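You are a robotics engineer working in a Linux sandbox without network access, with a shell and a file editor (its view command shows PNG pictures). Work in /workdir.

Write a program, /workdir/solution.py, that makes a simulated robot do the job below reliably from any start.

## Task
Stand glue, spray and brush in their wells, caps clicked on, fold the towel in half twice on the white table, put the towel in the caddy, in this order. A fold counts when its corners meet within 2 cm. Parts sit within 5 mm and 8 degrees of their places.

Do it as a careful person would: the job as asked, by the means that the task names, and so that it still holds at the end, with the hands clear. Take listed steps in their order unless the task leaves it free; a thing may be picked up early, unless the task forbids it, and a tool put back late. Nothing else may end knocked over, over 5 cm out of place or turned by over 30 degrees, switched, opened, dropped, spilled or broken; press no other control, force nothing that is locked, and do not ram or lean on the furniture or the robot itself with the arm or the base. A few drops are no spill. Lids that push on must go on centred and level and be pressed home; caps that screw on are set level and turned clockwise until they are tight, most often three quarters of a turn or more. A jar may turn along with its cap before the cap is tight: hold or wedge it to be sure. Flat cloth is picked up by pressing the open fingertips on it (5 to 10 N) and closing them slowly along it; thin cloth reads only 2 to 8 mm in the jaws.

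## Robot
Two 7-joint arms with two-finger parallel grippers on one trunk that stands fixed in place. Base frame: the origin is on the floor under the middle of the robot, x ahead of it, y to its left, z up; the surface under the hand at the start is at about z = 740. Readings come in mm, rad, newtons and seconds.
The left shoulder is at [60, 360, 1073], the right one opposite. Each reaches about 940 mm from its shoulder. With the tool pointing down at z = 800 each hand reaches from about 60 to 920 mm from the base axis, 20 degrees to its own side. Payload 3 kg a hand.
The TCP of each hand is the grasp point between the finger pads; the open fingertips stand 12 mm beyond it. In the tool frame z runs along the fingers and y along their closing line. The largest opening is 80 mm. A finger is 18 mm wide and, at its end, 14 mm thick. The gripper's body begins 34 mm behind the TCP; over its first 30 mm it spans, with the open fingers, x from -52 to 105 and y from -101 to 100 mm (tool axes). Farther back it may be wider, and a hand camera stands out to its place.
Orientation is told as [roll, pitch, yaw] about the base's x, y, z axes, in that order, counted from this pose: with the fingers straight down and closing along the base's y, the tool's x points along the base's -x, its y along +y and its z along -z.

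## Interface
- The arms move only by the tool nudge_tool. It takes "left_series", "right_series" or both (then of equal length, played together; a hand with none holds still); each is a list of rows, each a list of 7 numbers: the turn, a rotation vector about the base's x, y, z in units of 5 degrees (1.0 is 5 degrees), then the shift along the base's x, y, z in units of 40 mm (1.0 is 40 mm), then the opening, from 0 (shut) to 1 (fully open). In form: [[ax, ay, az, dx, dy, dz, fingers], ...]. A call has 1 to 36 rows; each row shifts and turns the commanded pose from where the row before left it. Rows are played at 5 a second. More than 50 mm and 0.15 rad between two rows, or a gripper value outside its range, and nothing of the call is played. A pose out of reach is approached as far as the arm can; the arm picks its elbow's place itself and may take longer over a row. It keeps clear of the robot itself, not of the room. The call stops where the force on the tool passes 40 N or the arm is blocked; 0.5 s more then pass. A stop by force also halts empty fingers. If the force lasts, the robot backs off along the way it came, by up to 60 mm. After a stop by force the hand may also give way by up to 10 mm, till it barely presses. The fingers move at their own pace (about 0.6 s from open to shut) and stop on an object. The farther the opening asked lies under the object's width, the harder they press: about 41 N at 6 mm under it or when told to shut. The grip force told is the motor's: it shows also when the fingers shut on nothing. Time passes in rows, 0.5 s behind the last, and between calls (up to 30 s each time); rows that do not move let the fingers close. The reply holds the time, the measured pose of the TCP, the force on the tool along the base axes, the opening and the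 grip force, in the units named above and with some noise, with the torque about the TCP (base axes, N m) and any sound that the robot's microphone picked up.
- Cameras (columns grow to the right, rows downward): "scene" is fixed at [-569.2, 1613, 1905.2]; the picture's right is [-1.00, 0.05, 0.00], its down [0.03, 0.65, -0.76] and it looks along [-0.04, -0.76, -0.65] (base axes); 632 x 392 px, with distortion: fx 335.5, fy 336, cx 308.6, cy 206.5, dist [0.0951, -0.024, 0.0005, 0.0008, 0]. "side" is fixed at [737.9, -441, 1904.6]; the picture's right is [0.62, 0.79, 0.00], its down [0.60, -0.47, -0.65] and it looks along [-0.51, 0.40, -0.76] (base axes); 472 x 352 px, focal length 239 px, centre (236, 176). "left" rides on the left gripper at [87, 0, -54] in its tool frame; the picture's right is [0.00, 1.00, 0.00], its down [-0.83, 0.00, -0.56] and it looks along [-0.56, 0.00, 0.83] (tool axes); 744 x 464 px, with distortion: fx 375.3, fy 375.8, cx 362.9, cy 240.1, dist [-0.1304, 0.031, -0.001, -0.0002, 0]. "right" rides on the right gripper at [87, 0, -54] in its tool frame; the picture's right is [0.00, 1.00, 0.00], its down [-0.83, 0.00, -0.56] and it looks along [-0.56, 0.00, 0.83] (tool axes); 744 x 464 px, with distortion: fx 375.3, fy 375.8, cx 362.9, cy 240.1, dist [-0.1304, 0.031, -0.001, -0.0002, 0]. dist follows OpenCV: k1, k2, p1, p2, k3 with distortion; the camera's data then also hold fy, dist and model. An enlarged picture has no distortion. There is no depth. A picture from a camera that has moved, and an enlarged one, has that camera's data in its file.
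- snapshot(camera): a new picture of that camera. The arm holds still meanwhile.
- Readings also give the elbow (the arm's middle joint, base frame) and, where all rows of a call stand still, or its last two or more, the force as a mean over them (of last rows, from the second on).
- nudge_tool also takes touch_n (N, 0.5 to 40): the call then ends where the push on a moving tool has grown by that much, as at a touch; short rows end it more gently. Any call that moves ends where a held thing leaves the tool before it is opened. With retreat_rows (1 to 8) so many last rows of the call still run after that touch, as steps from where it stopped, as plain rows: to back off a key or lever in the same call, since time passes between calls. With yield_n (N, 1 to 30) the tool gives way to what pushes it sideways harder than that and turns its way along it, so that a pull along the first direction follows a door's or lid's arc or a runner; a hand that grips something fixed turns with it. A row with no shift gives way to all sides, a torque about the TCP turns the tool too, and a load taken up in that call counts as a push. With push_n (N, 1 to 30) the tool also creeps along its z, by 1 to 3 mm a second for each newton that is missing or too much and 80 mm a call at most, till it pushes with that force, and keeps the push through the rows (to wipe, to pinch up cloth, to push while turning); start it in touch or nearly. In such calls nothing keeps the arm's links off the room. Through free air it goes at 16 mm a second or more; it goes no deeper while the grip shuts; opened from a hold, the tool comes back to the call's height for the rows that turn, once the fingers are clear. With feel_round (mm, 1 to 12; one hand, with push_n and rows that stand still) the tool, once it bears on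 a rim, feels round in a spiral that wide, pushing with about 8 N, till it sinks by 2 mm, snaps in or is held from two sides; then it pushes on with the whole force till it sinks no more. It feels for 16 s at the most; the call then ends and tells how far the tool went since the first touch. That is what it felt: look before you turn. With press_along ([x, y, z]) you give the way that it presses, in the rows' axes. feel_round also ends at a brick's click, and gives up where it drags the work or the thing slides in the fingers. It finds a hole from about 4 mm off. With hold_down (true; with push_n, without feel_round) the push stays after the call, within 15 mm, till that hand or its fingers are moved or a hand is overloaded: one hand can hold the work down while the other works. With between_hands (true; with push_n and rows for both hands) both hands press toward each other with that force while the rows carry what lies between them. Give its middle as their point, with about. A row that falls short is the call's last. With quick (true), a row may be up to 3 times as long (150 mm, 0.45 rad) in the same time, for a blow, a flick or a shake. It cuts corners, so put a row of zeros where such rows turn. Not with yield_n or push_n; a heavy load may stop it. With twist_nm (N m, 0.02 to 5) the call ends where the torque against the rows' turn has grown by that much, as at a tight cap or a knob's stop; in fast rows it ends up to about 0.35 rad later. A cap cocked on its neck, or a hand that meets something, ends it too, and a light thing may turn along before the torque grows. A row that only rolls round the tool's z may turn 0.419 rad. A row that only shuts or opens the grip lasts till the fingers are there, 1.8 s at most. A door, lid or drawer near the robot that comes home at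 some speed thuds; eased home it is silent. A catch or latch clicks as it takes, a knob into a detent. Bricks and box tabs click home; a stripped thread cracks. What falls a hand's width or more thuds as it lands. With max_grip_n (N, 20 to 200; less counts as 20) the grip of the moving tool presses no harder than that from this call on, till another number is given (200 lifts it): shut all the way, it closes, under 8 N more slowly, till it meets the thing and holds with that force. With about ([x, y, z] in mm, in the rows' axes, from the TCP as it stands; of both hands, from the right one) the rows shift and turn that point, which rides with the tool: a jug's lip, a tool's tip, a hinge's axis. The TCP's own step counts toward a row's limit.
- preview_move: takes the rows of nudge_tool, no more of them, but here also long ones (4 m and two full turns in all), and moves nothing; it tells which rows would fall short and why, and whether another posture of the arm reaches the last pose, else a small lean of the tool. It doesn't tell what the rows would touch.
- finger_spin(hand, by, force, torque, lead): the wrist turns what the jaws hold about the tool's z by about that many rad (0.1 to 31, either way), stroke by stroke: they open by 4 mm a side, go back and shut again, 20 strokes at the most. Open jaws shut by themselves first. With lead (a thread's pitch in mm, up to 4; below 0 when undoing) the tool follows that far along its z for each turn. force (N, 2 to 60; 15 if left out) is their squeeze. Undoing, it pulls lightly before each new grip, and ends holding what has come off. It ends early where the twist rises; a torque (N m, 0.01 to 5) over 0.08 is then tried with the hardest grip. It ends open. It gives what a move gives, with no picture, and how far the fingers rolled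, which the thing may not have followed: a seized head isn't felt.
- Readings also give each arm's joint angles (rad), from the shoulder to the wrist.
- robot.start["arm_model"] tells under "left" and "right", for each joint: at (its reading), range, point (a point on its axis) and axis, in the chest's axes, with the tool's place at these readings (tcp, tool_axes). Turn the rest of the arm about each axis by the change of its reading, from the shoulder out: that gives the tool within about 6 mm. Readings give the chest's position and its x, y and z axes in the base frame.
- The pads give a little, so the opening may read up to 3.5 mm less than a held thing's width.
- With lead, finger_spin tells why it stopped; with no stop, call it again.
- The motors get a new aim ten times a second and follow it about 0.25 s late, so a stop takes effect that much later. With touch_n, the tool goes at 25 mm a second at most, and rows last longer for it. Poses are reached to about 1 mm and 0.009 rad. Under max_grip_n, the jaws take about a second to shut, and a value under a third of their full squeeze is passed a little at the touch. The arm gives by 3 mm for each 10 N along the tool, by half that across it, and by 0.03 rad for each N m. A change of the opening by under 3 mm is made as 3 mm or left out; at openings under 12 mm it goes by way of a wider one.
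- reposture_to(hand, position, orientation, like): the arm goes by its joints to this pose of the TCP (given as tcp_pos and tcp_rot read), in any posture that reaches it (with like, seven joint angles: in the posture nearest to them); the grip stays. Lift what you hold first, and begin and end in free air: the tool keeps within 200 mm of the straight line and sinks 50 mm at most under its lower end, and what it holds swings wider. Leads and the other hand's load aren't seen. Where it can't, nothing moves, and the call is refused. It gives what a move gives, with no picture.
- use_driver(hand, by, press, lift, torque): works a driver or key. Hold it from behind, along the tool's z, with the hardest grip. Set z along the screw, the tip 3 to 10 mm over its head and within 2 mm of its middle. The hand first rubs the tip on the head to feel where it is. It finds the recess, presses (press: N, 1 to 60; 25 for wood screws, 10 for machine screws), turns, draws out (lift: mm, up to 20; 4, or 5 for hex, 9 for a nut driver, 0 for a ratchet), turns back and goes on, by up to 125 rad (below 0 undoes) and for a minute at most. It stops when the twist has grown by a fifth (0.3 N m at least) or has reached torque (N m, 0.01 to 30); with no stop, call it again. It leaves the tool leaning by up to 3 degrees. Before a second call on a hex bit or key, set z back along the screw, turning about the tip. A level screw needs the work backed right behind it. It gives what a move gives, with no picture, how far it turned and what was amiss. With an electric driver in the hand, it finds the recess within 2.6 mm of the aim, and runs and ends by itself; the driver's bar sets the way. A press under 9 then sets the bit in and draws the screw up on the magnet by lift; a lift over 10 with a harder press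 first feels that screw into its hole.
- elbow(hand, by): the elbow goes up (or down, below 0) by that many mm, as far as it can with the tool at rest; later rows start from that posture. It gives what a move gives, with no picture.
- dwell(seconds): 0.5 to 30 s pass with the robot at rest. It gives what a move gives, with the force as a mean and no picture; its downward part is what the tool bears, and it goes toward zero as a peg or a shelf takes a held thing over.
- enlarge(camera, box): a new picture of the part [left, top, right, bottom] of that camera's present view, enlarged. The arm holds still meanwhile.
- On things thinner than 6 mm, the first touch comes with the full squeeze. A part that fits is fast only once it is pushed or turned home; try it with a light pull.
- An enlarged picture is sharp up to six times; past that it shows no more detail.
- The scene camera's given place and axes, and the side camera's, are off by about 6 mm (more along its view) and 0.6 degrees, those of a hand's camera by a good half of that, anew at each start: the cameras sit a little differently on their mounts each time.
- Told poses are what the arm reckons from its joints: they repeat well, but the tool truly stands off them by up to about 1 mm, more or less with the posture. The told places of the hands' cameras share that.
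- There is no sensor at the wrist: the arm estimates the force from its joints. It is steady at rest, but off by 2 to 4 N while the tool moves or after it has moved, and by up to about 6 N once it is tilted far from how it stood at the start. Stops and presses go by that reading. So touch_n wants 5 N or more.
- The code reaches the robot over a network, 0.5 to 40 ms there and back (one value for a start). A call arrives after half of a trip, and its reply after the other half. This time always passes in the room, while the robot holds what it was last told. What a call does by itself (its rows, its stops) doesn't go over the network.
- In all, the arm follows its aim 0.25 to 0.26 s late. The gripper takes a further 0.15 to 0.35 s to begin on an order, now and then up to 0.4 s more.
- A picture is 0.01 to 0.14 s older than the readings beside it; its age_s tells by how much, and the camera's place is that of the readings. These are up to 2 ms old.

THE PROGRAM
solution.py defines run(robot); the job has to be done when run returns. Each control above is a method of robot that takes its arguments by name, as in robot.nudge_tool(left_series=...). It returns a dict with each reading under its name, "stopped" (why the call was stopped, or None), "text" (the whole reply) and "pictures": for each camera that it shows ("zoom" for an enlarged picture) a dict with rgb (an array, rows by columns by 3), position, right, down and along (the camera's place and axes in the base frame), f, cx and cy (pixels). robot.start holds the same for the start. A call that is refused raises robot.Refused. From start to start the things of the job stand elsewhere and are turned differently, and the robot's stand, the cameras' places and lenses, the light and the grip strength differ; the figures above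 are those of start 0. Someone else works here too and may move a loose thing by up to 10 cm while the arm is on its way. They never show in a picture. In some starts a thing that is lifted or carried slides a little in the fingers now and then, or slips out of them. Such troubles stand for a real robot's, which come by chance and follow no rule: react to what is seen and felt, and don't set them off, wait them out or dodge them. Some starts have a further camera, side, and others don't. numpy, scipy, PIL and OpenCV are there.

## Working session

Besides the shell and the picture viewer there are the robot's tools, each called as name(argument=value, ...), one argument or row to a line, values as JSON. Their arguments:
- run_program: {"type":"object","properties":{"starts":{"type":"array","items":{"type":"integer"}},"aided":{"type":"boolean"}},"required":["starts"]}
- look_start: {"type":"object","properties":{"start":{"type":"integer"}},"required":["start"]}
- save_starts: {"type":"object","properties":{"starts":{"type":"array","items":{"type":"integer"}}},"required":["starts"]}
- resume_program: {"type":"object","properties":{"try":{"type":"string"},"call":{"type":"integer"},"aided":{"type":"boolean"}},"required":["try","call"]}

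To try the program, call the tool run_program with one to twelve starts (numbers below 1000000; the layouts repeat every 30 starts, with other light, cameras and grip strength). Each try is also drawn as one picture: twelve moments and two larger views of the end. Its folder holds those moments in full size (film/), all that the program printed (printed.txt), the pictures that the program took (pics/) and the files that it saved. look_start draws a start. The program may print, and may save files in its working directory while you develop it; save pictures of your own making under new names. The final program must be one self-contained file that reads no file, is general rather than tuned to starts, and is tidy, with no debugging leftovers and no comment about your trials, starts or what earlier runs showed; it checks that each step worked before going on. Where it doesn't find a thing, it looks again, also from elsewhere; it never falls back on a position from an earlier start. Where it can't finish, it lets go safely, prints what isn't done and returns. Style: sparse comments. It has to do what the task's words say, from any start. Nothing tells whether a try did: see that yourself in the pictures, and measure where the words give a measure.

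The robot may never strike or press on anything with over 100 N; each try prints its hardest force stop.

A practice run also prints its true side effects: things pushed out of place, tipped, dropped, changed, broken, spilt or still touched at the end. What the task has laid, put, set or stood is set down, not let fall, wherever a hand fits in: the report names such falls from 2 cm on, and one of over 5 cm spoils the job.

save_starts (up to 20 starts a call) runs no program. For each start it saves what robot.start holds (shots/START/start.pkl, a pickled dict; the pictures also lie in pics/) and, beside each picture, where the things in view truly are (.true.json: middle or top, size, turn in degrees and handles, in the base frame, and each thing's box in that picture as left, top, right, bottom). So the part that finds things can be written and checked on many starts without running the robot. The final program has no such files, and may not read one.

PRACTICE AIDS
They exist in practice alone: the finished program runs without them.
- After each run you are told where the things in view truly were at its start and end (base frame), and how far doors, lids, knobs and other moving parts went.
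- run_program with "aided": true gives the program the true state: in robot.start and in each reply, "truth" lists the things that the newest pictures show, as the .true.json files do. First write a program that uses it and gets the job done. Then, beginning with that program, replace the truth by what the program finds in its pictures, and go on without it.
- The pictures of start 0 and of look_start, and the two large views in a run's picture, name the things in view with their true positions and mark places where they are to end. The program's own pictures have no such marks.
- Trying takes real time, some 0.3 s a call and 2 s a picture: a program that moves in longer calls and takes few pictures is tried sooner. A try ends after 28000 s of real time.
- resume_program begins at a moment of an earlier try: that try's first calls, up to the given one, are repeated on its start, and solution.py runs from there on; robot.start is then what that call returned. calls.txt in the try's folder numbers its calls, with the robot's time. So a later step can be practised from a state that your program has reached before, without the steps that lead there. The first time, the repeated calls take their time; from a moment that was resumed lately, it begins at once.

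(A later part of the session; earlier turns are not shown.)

```bash
cd /workdir && cat src/h_carry.py src/i_run.py dev/dbg.py dev/d2.py dev/full.py dev/xp.py dev/tl.sh dev/sl.sh
```

```text
# ---------------------------------------------------------------- bringing the folded towel into the tray

NIP = 89.0
# Ways in from the caddy's -x side, each with a cost: x, y of the packet's middle and the heading of its closed corner.
HOME = (-7, -19, 45)
ENTRIES = [
    (0, [(-208, -218, 45), HOME]),
    (100, [(-250, -55, 0), (-105, -55, 5), (-45, -45, 28), HOME]),
    (300, [(-45, -250, 90), (-45, -115, 85), (-33, -55, 62), HOME]),
    (200, [(-215, 45, -60), (-165, -15, -38), (-95, -45, -5), (-40, -38, 25), HOME]),
]


def steps(track):
    """A track of (x, y, heading) in steps of at most 25 mm and 8 degrees."""
    parts = [np.linspace(a, b, 2 + int(max(norm((b - a)[:2]) / 25, abs(b[2] - a[2]) / 8)))[1:] for a, b in zip(track, track[1:])]
    return np.vstack([track[:1], *parts])


def square(state, half=81.0):
    return np.array([at(state, TABLE) + half * 2 ** 0.5 * toward(state[2] + a) for a in range(0, 360, 90)])


def eased(h, p, axes):
    """The pose, leaning toward or away from the shoulder just as far as the reach asks."""
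    across = np.cross(at(p - shoulder(h), 0), UP)
    poses = ((p, turn(across, lean) @ axes) for lean in sorted(range(-24, 31, 2), key=abs))
    return next((pose for pose in poses if 230 < stretch(h, *pose) < 660), (p, axes))


class Carrier:
    """Moves the twice-folded towel without hanging it up, which would part its corners."""

    def __init__(self, folder):
        self.folder, self.bench, self.rig = folder, folder.bench, folder.rig
        self.state = vec(*folder.place[:2], -45)

    def look(self):
        """Finds the packet anew, keeping track of its closed corner."""
        for height in (330, 430, 560):
            p = at(self.state, TABLE + height)
            h = "left" if p[1] > -20 else "right"
            self.folder.make_way(h)
            yaws = heading(p - shoulder(h)) - SIDE[h] * vec(0, 45, 90, 135)
            yaw = min(yaws, key=lambda yaw: abs(stretch(h, p - tool(yaw, 25) @ LENS, tool(yaw, 25)) - 480))
            view = self.bench.overlook(h, p, height, yaw)
            sheet = find_sheet(view, self.bench.far + 60, min(self.bench.caddy.level(p), FLOOR) + 5)
            if sheet:
                middle = sheet.box.mean(0)
                self.state = vec(*middle[:2], self.state[2] + wrap(heading(sheet.box[0] - sheet.box[1]) + 45 - self.state[2], 90))
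                if sheet.whole:
                    draw_sheet(self.rig, view, sheet); log('STATE', self.state.round(), 'local', self.bench.caddy.local(middle)[:2].round(), round(wrap(self.state[2] - self.bench.caddy.pose[2]))); rel(self.rig, 'look')  #D
                    return sheet
        raise Failed("the folded towel was not found")

    def free(self, h, pose, opening, wrist):
        skin = hand_points(opening)
        body = pose[0] + skin[skin[:, 2] < -12] @ pose[1].T
        return within_reach(h, *pose, wrist) and stretch(h, *pose) < 672 and self.bench.headroom(body, self.bench.things(), 6) > 2

    def prefix(self, h, poses, opening, wrist=155):
        """How many of the poses the hand can go through."""
        yaws = [angles(h, *pose)[0] for pose in poses]
        return next((k for k, pose in enumerate(poses)
                     if abs(yaws[k] - yaws[max(k - 1, 0)]) > 90 or not self.free(h, pose, opening, wrist)), len(poses))

    # ------------------------------------------------------------ sliding under two fingertips

    def way_to(self, goal):
        """A track on the table that keeps the packet off the caddy."""
        caddy, start = self.bench.caddy, self.state
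        goal = vec(*goal[:2], start[2] + wrap(goal[2] - start[2]))
        track = np.linspace(start, goal, 12)
        for state in track[1:-1]:
            away = unit(at(state, 0) - caddy.place((0, 30, 0)))[:2]
            while caddy.level(np.vstack([np.linspace(a, b, 6) for a, b in zip(square(state), np.roll(square(state), 1, 0))]), 14).max() > TABLE:
                state[:2] += 4 * away
        return steps(track)

    def slide(self, track):
        """Slides the packet as far along the track as one hold allows."""
        rig, z = self.rig, min(self.bench.caddy.level(at(track[0], 0)), FLOOR) + 18
        options = []
        for h, yaw, tilt in itertools.product(HANDS, range(0, 360, 30), (0, 15, 28)):
            poses = [(at(state, z - 0.02 * tilt), tool(yaw + state[2] - track[0, 2], tilt)) for state in track]
            count = self.prefix(h, poses, FULL)
            if count > 1:
                strain = max(abs(stretch(h, *pose) - 470) / 200 + abs(angles(h, *pose)[0] - easy_yaw(h, pose[0])) / 150 for pose in poses[:count])
                options.append((3 * count / len(track) + 2 * (count == len(track)) - tilt / 30 - strain / 3, h, poses[:count]))
        for _, h, poses in sorted(options, key=lambda option: -option[0])[:12]:
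            self.folder.make_way(h)
            if rig.can(self.folder.approach({h: poses[0]}) + [{h: pose} for pose in poses[::2] + poses[-1:]]):
                log('SLIDE', h, len(poses), len(track), angles(h, *poses[0]).round(), angles(h, *poses[-1]).round())  #D
                mark = self.folder.hover({h: poses[0]}, FULL)[h]
                self.folder.bear(h, *mark, 8)
                offset = rig.aim[h][0] - poses[0][0]
                rig.play([{h: (p + offset, axes)} for p, axes in poses[1:]], speed=130)
                rig.move(h, at(rig.aim[h][0], 890), speed=150)
                self.state = track[len(poses) - 1].copy()
                return
        raise Failed("the folded towel is out of reach")

    # ------------------------------------------------------------ drawing it over the rim

    def draw_poses(self, track, yaw, tilt, lean):
        """The left hand on the packet's closed corner: nipping, along the track, and setting down clear of the wells."""
        def hold(state, z, tilt):
            return at(state, z) + NIP * toward(state[2]), tool(state[2] + yaw, tilt)

        p, axes = hold(track[0], 16, tilt)
        along = [eased("left", *hold(state, 800, lean * np.clip(1.8 - norm((state - track[-1])[:2]) / 90, 0, 1))) for state in track[1:]]
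        return [(p + self.bench.caddy.level(p) * UP, axes), *along, eased("left", *hold(track[-1], FLOOR + 18 - lean / 12, lean))]

    def entries(self):
        """The ways into the tray that the hand can follow, the best first."""
        bench, caddy, found = self.bench, self.bench.caddy, []
        for (cost, way), mirror in itertools.product(ENTRIES, (1, -1)):
            track = steps(np.array([(*caddy.place((mirror * x, y, 0))[:2], caddy.pose[2] + 90 + mirror * (a - 90)) for x, y, a in way]))
            approach = self.way_to(track[0])
            corners = np.vstack([square(state)[:, 0] for state in np.vstack([approach, track])])
            beyond = np.maximum([bench.near - corners.min(), 3 * (corners.max() - bench.far - 15), track[0, 1] - caddy.pose[1] - 40], 0).sum()
            length = np.linalg.norm(np.diff(approach[:, :2], axis=0), axis=1).sum()
            for tilt, askew, lean in itertools.product((0, 12, -12, 24), (0, 12, -12), (-12, 0)):
                grip = (90 * mirror + askew, tilt, lean)
                poses = self.draw_poses(track, *grip)
                if self.prefix("left", poses, 52, 163) == len(poses):
                    found.append((length + 8 * beyond + 10 * abs(tilt) + 5 * abs(askew) + cost, track, grip))
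                    break
        log('ENTRIES', [(round(f[0]), caddy.local(at(f[1][0], 0))[:2].round().tolist(), *f[2:]) for f in sorted(found, key=lambda entry: entry[0])[:4]])  #D
        return [entry[1:] for entry in sorted(found, key=lambda entry: entry[0])]

    def draw_in(self, track, grip):
        rig, folder, h = self.rig, self.folder, "left"
        start = self.state + (0, 0, track[0, 2] - self.state[2] - wrap(track[0, 2] - self.state[2]))
        track = track + np.clip(np.linspace(1, -1, len(track)), 0, 1)[:, None] * (start - track[0])
        first, *poses, (end, axes) = self.draw_poses(track, *grip)
        folder.make_way(h)
        folder.bear(h, *folder.hover({h: first}, 52)[h], 11)
        rig.grip(h, 0, max_grip_n=40)
        rig.move(h, at(first[0], 795) + 8 * toward(start[2]), speed=80, max_grip_n=200)
        rel(rig, 'nipped')  #D
        if not folder.holding([h]):
            return folder.let_go([h])
        stop = rig.play([{h: pose} for pose in poses], speed=125)
        rel(rig, 'dragged')  #D
        if stop or not folder.holding([h]):
            log('NOTE drag', stop)  #D
            self.state = track[np.linalg.norm([p - rig.pos(h) for p, _ in poses], axis=1).argmin()].copy()
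            return folder.let_go([h])
        slope = abs(axes[2, 1])
        rig.move(h, end + max(10, 20 * slope) * UP, axes, speed=50)
        if slope < 0.1:
            folder.bear(h, end, rig.force(h)[2], 7)
        rig.grip(h, 48)
        rig.move(h, at(end, 890), speed=120)
        self.state = track[-1].copy()

    def run(self):
        self.folder.make_way("left")
        self.bench.measure_caddy("left")
        caddy, sheet = self.bench.caddy, self.look()
        for track, grip in self.entries()[:1]:
            for _ in range(10):
                off = np.linalg.norm(track[:, :2] - self.state[:2], axis=1)
                if (caddy.level(sheet.border) > TABLE).mean() > 0.12:
                    self.draw_in(track[min(off.argmin(), len(track) - 2):], grip)
                elif off[0] < 15 and abs(wrap(self.state[2] - track[0, 2])) < 12:
                    log('STAGED at call', _N[0])  #D
                    self.draw_in(track, grip)
                else:
                    self.slide(self.way_to(track[0]))
                sheet = self.look()
                if abs(caddy.local(at(self.state, 0))[:2]).max() < 28:
                    return sheet
        raise Failed("the towel could not be brought into the tray")


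# ---------------------------------------------------------------- the job

def withdraw(rig):
    """Sets down what the hands still hold and takes them clear."""
    for h in HANDS:
        rig.sync(h)
        if rig.jaw[h] < 1:
            rig.move(h, at(rig.aim[h][0], PRESS), touch_n=7)
            rig.grip(h, rig.width(h) + 20)
    rig.play([{h: (at(p, max(p[2], 910)),) for h, (p, _) in rig.aim.items()}], speed=100)
    for h in HANDS:
        rig.park(h)


def run(robot):
    rig = Rig(robot)
    bench = Bench(rig)
    due = ["standing glue, spray and brush in their wells, caps on", "folding the towel twice", "putting the towel in the caddy"]
    try:
        rig.travel("left", vec(430, 280, 1000), tool(-90), FULL, height=930)
        rig.look("left")
        bench.measure_table()
        Stower(bench).run()
        log('STOWED at call', _N[0], rig.read['time'])  #D
        due.pop(0)
        folder = Folder(bench)
        folder.run()
        due.pop(0)
        packet = Carrier(folder).run()
        log('IN TRAY', packet.sides.round(), round(packet.area, 3), packet.blunt().round(), rig.read['time'])  #D
        if not packet.shaped(2, 1.5):
            raise Failed("its folds have shifted")
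        due.pop(0)
    except (Failed, robot.Refused) as trouble:
        log('FAILED', trouble)  #D
        print(f"Not done: {'; '.join(due)} ({trouble}).")
    try:
        withdraw(rig)
    except (Failed, robot.Refused) as trouble:
        print(f"The hands are not clear: {trouble}.")

import time as _time, pickle as _pickle
def log(*a):
    with open('log.txt', 'a') as f: print(*a, file=f)
_call = Rig.call
_N = [0]
LAST = {}
def _dbg_call(self, name, **args):
    t = _time.time()
    L = _call(self, name, **args)
    _N[0] += 1
    if L.get('truth'):
        LAST.update({t_['name'] + ('T' if 'top' in t_ else ''): t_ for t_ in L['truth']})
    s = '#%d %s w%.1f' % (_N[0], name, _time.time() - t)
    if 'time' in L:
        s += ' t%.1f' % L['time']
        for h in HANDS:
            if h + '_series' in args or args.get('hand') == h or name == 'dwell':
                s += ' | %s %s r%s F%s w%.1f g%.0f' % (h[0].upper(), L[h + '_tcp_pos'], np.round(np.degrees(L[h + '_tcp_rot'])).astype(int).tolist(), L[h + '_wrist_force'], L[h + '_gripper_width'], L[h + '_grip_force'])
                if abs(L[h + '_joint angles'][2]) > 0.9: s += ' J%s E%d' % (np.round(L[h + '_joint angles'][:3], 1).tolist(), L[h + '_elbow'][1])
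        known = ('stops so far', 'time', 'left_', 'right_', 'chest', 'left joints allow', 'right joints allow')
        extra = [l for l in L['text'].split('\n') if not l.startswith(known)]
        if 'out of reach' in L['text']: s += ' elbows %s %s joints %s %s' % (L['left_elbow'], L['right_elbow'], L['left_joint angles'], L['right_joint angles'])
        if extra: s += ' !! ' + ' / '.join(extra)
    elif name == 'preview_move':
        s += ' ' + L['text']
    else:
        s += ' ' + str(args)
    log(s)
    return L
Rig.call = _dbg_call
def corners(rig, cam='scene', fresh=True):
    if fresh: rig.call('snapshot', camera=cam)
    t = LAST.get('towel')
    if t is None: return None
    log('   own', [[int(v) for v in c] for c in t['own_corners']], 'open', t.get('lies_open'), 'top', t.get('top_z'), {k: v for k, v in t.items() if k not in ('own_corners', 'lies_open', 'top_z', 'name', 'corners', 'centre')})
    return np.array(t['own_corners'])
TN = {'glue': 'glue stick', 'spray': 'bed spray', 'brush': 'nozzle brush'}
def tr(g, name, fresh=True):
    if 'truth' not in g.robot.start: return
    if fresh: g.call('snapshot', camera='side' if 'side' in g.robot.start['pictures'] else 'scene')
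    t = LAST.get(TN.get(name, name)); c = LAST.get('caddyT')
    if t and c: log('   TRUE', name, t['centre'], 'tilt', t.get('tilt'), 'yaw', t.get('yaw'), '| caddy', c['top'], c['yaw'])
def show(v, things, caddy, tag):
    k = 2; im = cv2.resize(v.rgb, None, fx=k, fy=k, interpolation=cv2.INTER_CUBIC)
    for t in things:
        if t is None: continue
        pts, _ = t.contour(v)
        for p in v.project(t.place(pts)): cv2.circle(im, (int((p[0] + .5) * k), int((p[1] + .5) * k)), 1, (255, 255, 0), -1)
    if caddy:
        for p in v.project(caddy.points(v)): cv2.circle(im, (int((p[0] + .5) * k), int((p[1] + .5) * k)), 1, (0, 255, 0), -1)
    cv2.imwrite('dbg_%03d_%s.jpg' % (_N[0], tag), im[..., ::-1])
def cmp(g, thing, well=False):
    if 'truth' not in g.robot.start: return
    g.call('snapshot', camera='scene'); t = LAST.get(TN.get(thing.name, thing.name))
    if t: log('   ERR', thing.name, (thing.place((0, 0, (thing.height + thing.parts[0][1][:, 2].min()) / 2)) - t['centre']).round(1), 'lean', round(thing.lean(), 1), 'true', t.get('tilt'), t.get('up', ''))
I = lambda v: np.round(v).astype(int).tolist()
def tc(g):
    if 'truth' not in g.robot.start: return None
    g.call('snapshot', camera='scene'); return np.array(LAST['towel']['own_corners'])
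def spread(c):
    d = c[:, None] - c; return 'spread %.0f / %.0f' % (np.linalg.norm(d[..., :2], axis=2).max(), np.linalg.norm(d, axis=2).max())
def rel(g, note):
    c = tc(g)
    if c is None: return
    m = np.median(c, axis=0); log('REL', note, spread(c), [I(q - at(m, 740)) for q in c], [g.width(h) for h in HANDS])
def pairlog(g, c0, across):
    if c0 is None: return
    c = tc(g); o = np.argsort(-c0 @ toward(across)); w = toward(across - 90)
    log('STRIP top-bottom', [I(c[min(p, key=lambda k: c0[k] @ w)] - c[max(p, key=lambda k: c0[k] @ w)]) for p in (o[:2], o[2:])])
def take(g, c0, note):
    if c0 is None: return log('TAKE', [g.width(h) for h in HANDS])
    c = tc(g); m = c0[:, 1].mean(); o = sorted(range(4), key=lambda k: (c0[k, 1] > m, -c0[k, 2]))
    log('TAKE', note, [I([c[k, 0] - c0[k, 0], (c[k, 1] - c0[k, 1]) * np.sign(m - c0[k, 1]), c[k, 2] - 740]) for k in o], [g.width(h) for h in HANDS], [round(g.force(h)[2]) for h in HANDS])
def zoomat(g, p, note, cam='scene', r=45):
    v = View(g.call('snapshot', camera=cam)['pictures'][cam]); u = v.project(p)
    z = g.call('enlarge', camera=cam, box=[int(u[0] - r), int(u[1] - .62 * r), int(u[0] + r), int(u[1] + .62 * r)])['pictures']['zoom']['rgb']; cv2.imwrite('pic_%03d_%s_zoom.png' % (_N[0], note), z[..., ::-1])
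def resumed(robot):
    g = Rig(robot); g.read = g.call('dwell', seconds=0.5); g.call('snapshot', camera='scene'); robot.start['truth'] = []
    for h in HANDS: g.sync(h); g.jaw[h] = g.width(h) if g.width(h) > 12 else 0
    b = true_bench(g); t = LAST['white tableT']['top']; b.near, b.far, b.right = t[0] - 398, t[0] + 180, t[1] - 338
    b.loose = {}; b.done = set(ORDER)
    return g, b
SH = {'k': 0}
def draw_sheet(rig, view, sheet):
    ch = Chart(sheet.middle[:2] - 250, sheet.middle[:2] + 250, 1.0)
    im = view.sample(view.rgb, ch.points(742)).copy()
    def ix(p): i = ch.index(p); return int(i[1]), int(i[0])
    for t in sheet.tips:
        p = t.p; cv2.circle(im, ix(p), 3, (0, 255, 0), 2); cv2.putText(im, '%d' % (100 * t.chance), (ix(p)[0] - 35, ix(p)[1] + 15), 0, 0.6, (0, 120, 0), 2)
        for r in t.runs:
            if norm(r) > 120: cv2.line(im, ix(p), ix(p + r), (0, 255, 255), 1)
    c = corners(rig, fresh=False)
    for k, q in enumerate(c if c is not None else ()):
        cv2.circle(im, ix(q), 4, (0, 0, 255), 2); cv2.putText(im, '%d:%d' % (k, q[2] - 740), (ix(q)[0] + 5, ix(q)[1]), 0, 0.6, (0, 0, 255), 2)
    cv2.putText(im, '%.2f %dx%d' % (sheet.area, *sheet.sides), (270, 490), 0, 0.8, (255, 255, 0), 2)
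    SH.update(im=im, ix=ix, k=SH['k'] + 1); mark('', [])
    log('SHEET', SH['k'], 'area %.2f' % (sheet.area), np.round(sheet.sides), sheet.middle[:2].round(), np.linalg.norm(sheet.box - sheet.corners, axis=1).round())
def mark(note, pts):
    for p in pts: cv2.circle(SH['im'], SH['ix'](p), 8, (255, 0, 255), 2)
    cv2.putText(SH['im'], note, (10, 490), 0, 0.8, (255, 255, 0), 2)
    cv2.imwrite('top_%02d.jpg' % SH['k'], SH['im'][..., ::-1])
    if note: log('ACT', note)
def true_bench(g):
    b = Bench(g)
    for t in g.robot.start['truth']: LAST[t['name'] + ('T' if 'top' in t else '')] = t
    if 'caddyT' not in LAST or 'white tableT' not in LAST: g.call('snapshot', camera='scene')
    c = LAST['caddyT']; b.caddy = Caddy((*c['top'][:2], c['yaw']))
    for n in ('glue', 'spray'):
        t = LAST.get(TN[n])
        if t: b.loose[n] = Thing(n, at(t['centre'], 744))
    b.done = {'glue', 'spray', 'brush', 'glue cap', 'spray cap'}; b.loose = {k + '_': v for k, v in b.loose.items()}
    return b
X = {}
def niplog(rig, poses, before): log('NIP', {h[0]: float(v) for h, v in before.items()}, [(rig.width(h), rig.read[h + '_grip_force']) for h in poses])

_job = run
def run(robot):
    try: _job(robot)
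    except Exception:
        import traceback; log('CRASH', traceback.format_exc()[-600:].replace('\n', ' | '))
import fcntl
def variant(options):
    with open('/workdir/dev/counter', 'r+') as f:
        fcntl.flock(f, fcntl.LOCK_EX); k = int(f.read()); f.seek(0); f.write(str(k + 1))
    log('VAR', k, options[k % len(options)]); return options[k % len(options)]
def strip(robot, limit=260):
    g, b = resumed(robot); f = Folder(b)
    b.loose = true_bench(g).loose; b.done = set()
    g.travel("left", vec(430, 280, 1000), tool(-90), FULL, height=930)
    look = f.look
    def limited(*a):
        if g.read['time'] > limit and not X.get('strip'): raise Failed('late')
        return look(*a)
    f.look = limited
    s = f.spread(f.look()); log('FLAT at call', _N[0], g.read['time'])
    f.first_fold(s); X['strip'] = 1
    s = f.look(420); log('FOLDED 1 at call', _N[0], s.sides.round())
    return g, f, s
def peek(g, note, h='left'):
    cv2.imwrite('pic_%03d_%s.jpg' % (_N[0], note), g.call('snapshot', camera=h)['pictures'][h]['rgb'][..., ::-1])
def run(robot):
    try: main(robot)
    except Exception:
        import traceback; log('CRASH', traceback.format_exc()[-400:].replace('\n', ' | '))
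#!/bin/bash
cd /workdir; for d in runs/${1}_start${2:-*}; do echo "== $d"; grep -E "^(STOWED|FLAT|FOLDED|STRIP|REL (PACK|look|nipped|dragged)|TAKE|IN TRAY|FAILED|CRASH|NOTE|TROUBLE|SLIDE|STAGED|LAID [^N]|  lane|ACT smooth|ENTRIES|CURL|STATE)" $d/log.txt | cut -c1-${W:-150}; done
#!/bin/bash
cd /workdir; for d in runs/${1}_start${2:-*}; do echo "== $d"; python3 - $d/log.txt <<'PY' | sed 's/array//; s/the commanded.*//' | cut -c1-${W:-150}
import sys,re
pend=[]
for l in open(sys.argv[1]):
    l=l.rstrip()
    if l.startswith('#'): continue
    if re.match(r'  (found|hollow|agree)',l): pend.append(l.strip()); continue
    if l.startswith('==='): name=l[4:].strip(); continue
    if re.search('plan|draw out|pressed|TROUBLE',l) and pend:
        mine=[p for p in pend if re.match(r'\w+ %s (?!cap)'%name,p)]
        print('  '+name+': '+' | '.join(re.sub(r'\w+ %s '%name,lambda m:m[0][0]+' ',p) for p in mine[-5:]).replace('  ',' ').replace('array','')); pend=[]
    if re.search('TROUBLE|NOTE|plan|TRUE|CRASH|STOWED',l): print(l.split('| caddy')[0])
PY
done
```

```bash
cd /workdir && ls runs | tail -30; tail -40 runs/115_start55/log.txt | cut -c1-330
```

```text
113_start45
113_start46
113_start47
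113_start48
113_start49
113_start50
113_start51
113_start52
113_start53
114_start47
115_start54
115_start55
115_start56
115_start57
115_start58
115_start59
115_start60
115_start61
115_start62
115_start63
115_start64
115_start65
116_start40
116_start50
116_start51
116_start52
116_start57
116_start58
116_start59
116_start65
#335 preview_move w2.1 left hand would fall short: row 7, 8, 9, 11, 12, 13 (row 7: the arm would meet the other arm; short by 55.0 mm and 0.297 rad; no clear posture reaches the last pose from here; it does with the tool turned by [0.367, -0.367, 0.017] rad about the base axes)
#336 preview_move w1.5 left hand would fall short: row 6, 7, 8, 9 (row 6: the arm would meet the other arm; short by 12.0 mm and 0.0 rad; no clear posture reaches the last pose from here; it does with the tool turned by [0.367, -0.367, 0.017] rad about the base axes)
ACT one
#337 nudge_tool w3.2 t470.2 | R [805.7, -156.1, 766.4] r[-1, -9, -2] F[-0.8, -0.3, -0.2] w39.9 g0
#338 nudge_tool w1.9 t471.1 | R [805.4, -157.7, 755.3] r[-1, -9, -2] F[-0.6, 0.1, 2.4] w39.9 g0
#339 nudge_tool w1.7 t471.9 | R [805.7, -157.4, 755.0] r[-1, -9, -2] F[-1.3, -0.2, 5.9] w39.9 g0
#340 nudge_tool w3.0 t473.0 | R [806.2, -157.0, 757.6] r[-1, -9, -2] F[-0.8, 0.3, 9.1] w4.9 g30
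#341 nudge_tool w2.4 t474.1 | R [805.9, -157.6, 759.2] r[-1, -9, -2] F[-1.2, -0.6, 7.0] w4.2 g30
NIP {'r': 6.1} [(4.2, 30.2)]
#342 nudge_tool w5.6 t475.6 | R [805.1, -157.0, 900.2] r[-1, -9, -2] F[-0.9, 0.5, -0.1] w2.4 g30
#343 nudge_tool w9.5 t478.5 | R [419.9, -191.4, 1080.0] r[0, 0, 90] F[1.0, 0.3, -0.6] w2.4 g30
#344 nudge_tool w15.1 t483.7 | R [279.8, -191.3, 1150.0] r[0, 0, 90] F[0.8, 1.2, -0.6] w2.4 g30
#345 nudge_tool w14.6 t487.7 | R [743.1, -191.7, 768.8] r[0, 0, 90] F[-0.7, -0.1, 1.3] w2.4 g30
#346 nudge_tool w3.2 t488.8 | R [742.6, -191.5, 768.4] r[0, 0, 90] F[-0.1, 0.1, 1.7] w29.7 g0
#347 nudge_tool w3.1 t490.1 | R [762.8, -191.7, 795.3] r[0, 0, 90] F[-0.3, 0.3, 0.0] w29.7 g0
#348 nudge_tool w12.1 t494.4 | R [744.4, -192.1, 814.9] r[0, 0, 90] F[1.6, 0.0, -0.3] w43.8 g0
#349 nudge_tool w3.1 t496.9 | R [533.0, -136.1, 1154.0] r[0, 25, 90] F[-1.7, -0.5, 0.1] w79.4 g0
#350 dwell w1.2 t497.9 | L [430.7, 281.4, 999.3] r[0, 0, -90] F[0.3, -1.3, 0.3] w80.1 g0 | R [533.0, -135.8, 1154.2] r[0, 25, 90] F[-1.2, -0.1, 0.5] w79.4 g0
#351 snapshot w1.0 {'camera': 'right'}
   own [[531, -125, 743], [820, -214, 761], [821, -188, 746], [566, -141, 741]] open 0.32 top 779.0 {}
SHEET 8 area 0.31 [140. 305.] [ 647. -204.] [ 4. 84. 33.  4.]
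#352 preview_move w3.1 left hand would fall short: row 8 (row 8: the arm would meet the other arm; short by 20.0 mm and 0.105 rad; no clear posture reaches the last pose from here; it does with the tool turned by [0.367, -0.367, 0.087] rad about the base axes)
#353 preview_move w1.5 every row is in reach
  pair 0.3
ACT two
#354 nudge_tool w6.6 t503.1 | L [542.1, -139.9, 764.9] r[-1, -11, 35] F[0.3, -0.4, 0.1] w51.4 g0 | R [687.1, -162.5, 767.1] r[1, -11, 172] F[-0.2, 0.1, 1.8] w39.5 g0
#355 nudge_tool w4.4 t504.0 | L [541.6, -141.7, 755.8] r[-1, -11, 35] F[0.4, -0.6, 1.3] w40.2 g0 | R [688.2, -163.3, 756.3] r[1, -11, 172] F[-0.7, -0.9, 5.3] w39.5 g0
#356 nudge_tool w2.3 t504.8 | L [541.9, -142.2, 755.3] r[-1, -11, 35] F[0.0, 0.8, 5.7] w40.2 g0 | R [689.0, -163.0, 756.0] r[1, -11, 172] F[-1.6, 0.5, 10.0] w39.5 g0
#357 nudge_tool w10.2 t507.5 | L [542.9, -142.5, 755.4] r[-1, -12, 35] F[2.4, -0.3, 5.8] w0.0 g24 | R [689.2, -162.7, 756.3] r[1, -11, 172] F[-0.1, -0.6, 10.8] w2.4 g30
#358 nudge_tool w3.9 t508.6 | L [541.7, -141.7, 755.7] r[-1, -11, 35] F[1.7, -0.2, 1.3] w0.0 g24 | R [688.9, -163.2, 756.7] r[1, -11, 172] F[0.9, -0.3, 5.0] w2.4 g30
NIP {'l': 5.6, 'r': 8.2} [(0.0, 23.6), (2.4, 29.7)]
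#359 nudge_tool w4.6 t509.7 | L [541.7, -141.9, 755.7] r[-1, -11, 35] F[1.9, -1.0, 3.0] w29.7 g0 | R [688.5, -162.6, 756.4] r[1, -11, 172] F[-0.1, 0.8, 4.4] w29.4 g0
#360 nudge_tool w4.5 t511.0 | L [541.8, -141.4, 793.9] r[-1, -11, 35] F[0.9, 1.0, 0.2] w30.1 g0 | R [687.9, -163.1, 794.7] r[1, -11, 172] F[0.9, -0.7, 0.3] w29.4 g0
#361 nudge_tool w2.9 t513.3 | L [526.8, -139.6, 888.7] r[-1, -11, 35] F[0.3, -0.8, 0.7] w30.1 g0 | R [702.7, -205.5, 890.9] r[1, -11, 172] F[0.4, 0.1, 1.5] w29.4 g0
#362 nudge_tool w0.6 t514.1 | L [527.0, -139.7, 888.7] r[-1, -11, 35] F[0.6, -0.8, 0.6] w30.1 g0 elbows [197.1, 152.0, 1284.0] [302.2, -265.0, 1270.9] joints [1.068, 0.618, -0.244, 1.703, -0.079, 0.798, 1.529] [0.466, 0.675, -0.3, 1.559, 0.26, 1.138, -2.922] !! left hand out of reach, approached as far as the arm can: row 1 (row
#363 nudge_tool w0.9 t515.5 | L [527.0, -139.6, 888.7] r[-1, -11, 35] F[0.7, -0.8, 0.6] w80.1 g0 elbows [197.1, 152.0, 1284.0] [302.0, -266.0, 1271.0] joints [1.068, 0.618, -0.244, 1.703, -0.079, 0.798, 1.529] [0.466, 0.674, -0.3, 1.559, 0.26, 1.138, -2.922] !! left hand out of reach, approached as far as the arm can: row 1 (row
FAILED the left hand was stopped on its way: out of reach
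#364 nudge_tool w0.7 t516.3 | L [527.2, -139.2, 895.6] r[-1, -11, 35] F[1.0, -1.6, 1.3] w80.1 g0 | R [702.9, -205.6, 900.4] r[1, -11, 172] F[0.9, -0.1, -0.1] w29.4 g0 elbows [196.0, 154.1, 1287.0] [300.0, -266.8, 1275.1] joints [1.068, 0.607, -0.246, 1.702, -0.08, 0.81, 1.527] [0.466, 0.66, -0.302, 1.557, 0.253, 1.154, -2.916] !
#365 nudge_tool w0.7 t517.0 | L [527.2, -139.2, 895.7] r[-1, -11, 35] F[1.0, -1.6, 1.2] w80.1 g0 elbows [196.0, 154.1, 1287.0] [299.9, -267.1, 1274.0] joints [1.068, 0.607, -0.246, 1.702, -0.08, 0.81, 1.527] [0.466, 0.66, -0.302, 1.555, 0.255, 1.154, -2.916] !! left hand out of reach, approached as far as the arm can: row 1 (row
#366 nudge_tool w0.6 t517.7 | L [527.2, -139.2, 895.7] r[-1, -11, 35] F[0.9, -1.6, 1.2] w80.1 g0 elbows [196.0, 154.1, 1287.0] [299.9, -267.1, 1274.0] joints [1.068, 0.607, -0.246, 1.702, -0.08, 0.81, 1.527] [0.466, 0.66, -0.302, 1.555, 0.255, 1.154, -2.916] !! left hand out of reach, approached as far as the arm can: row 1 (row
```

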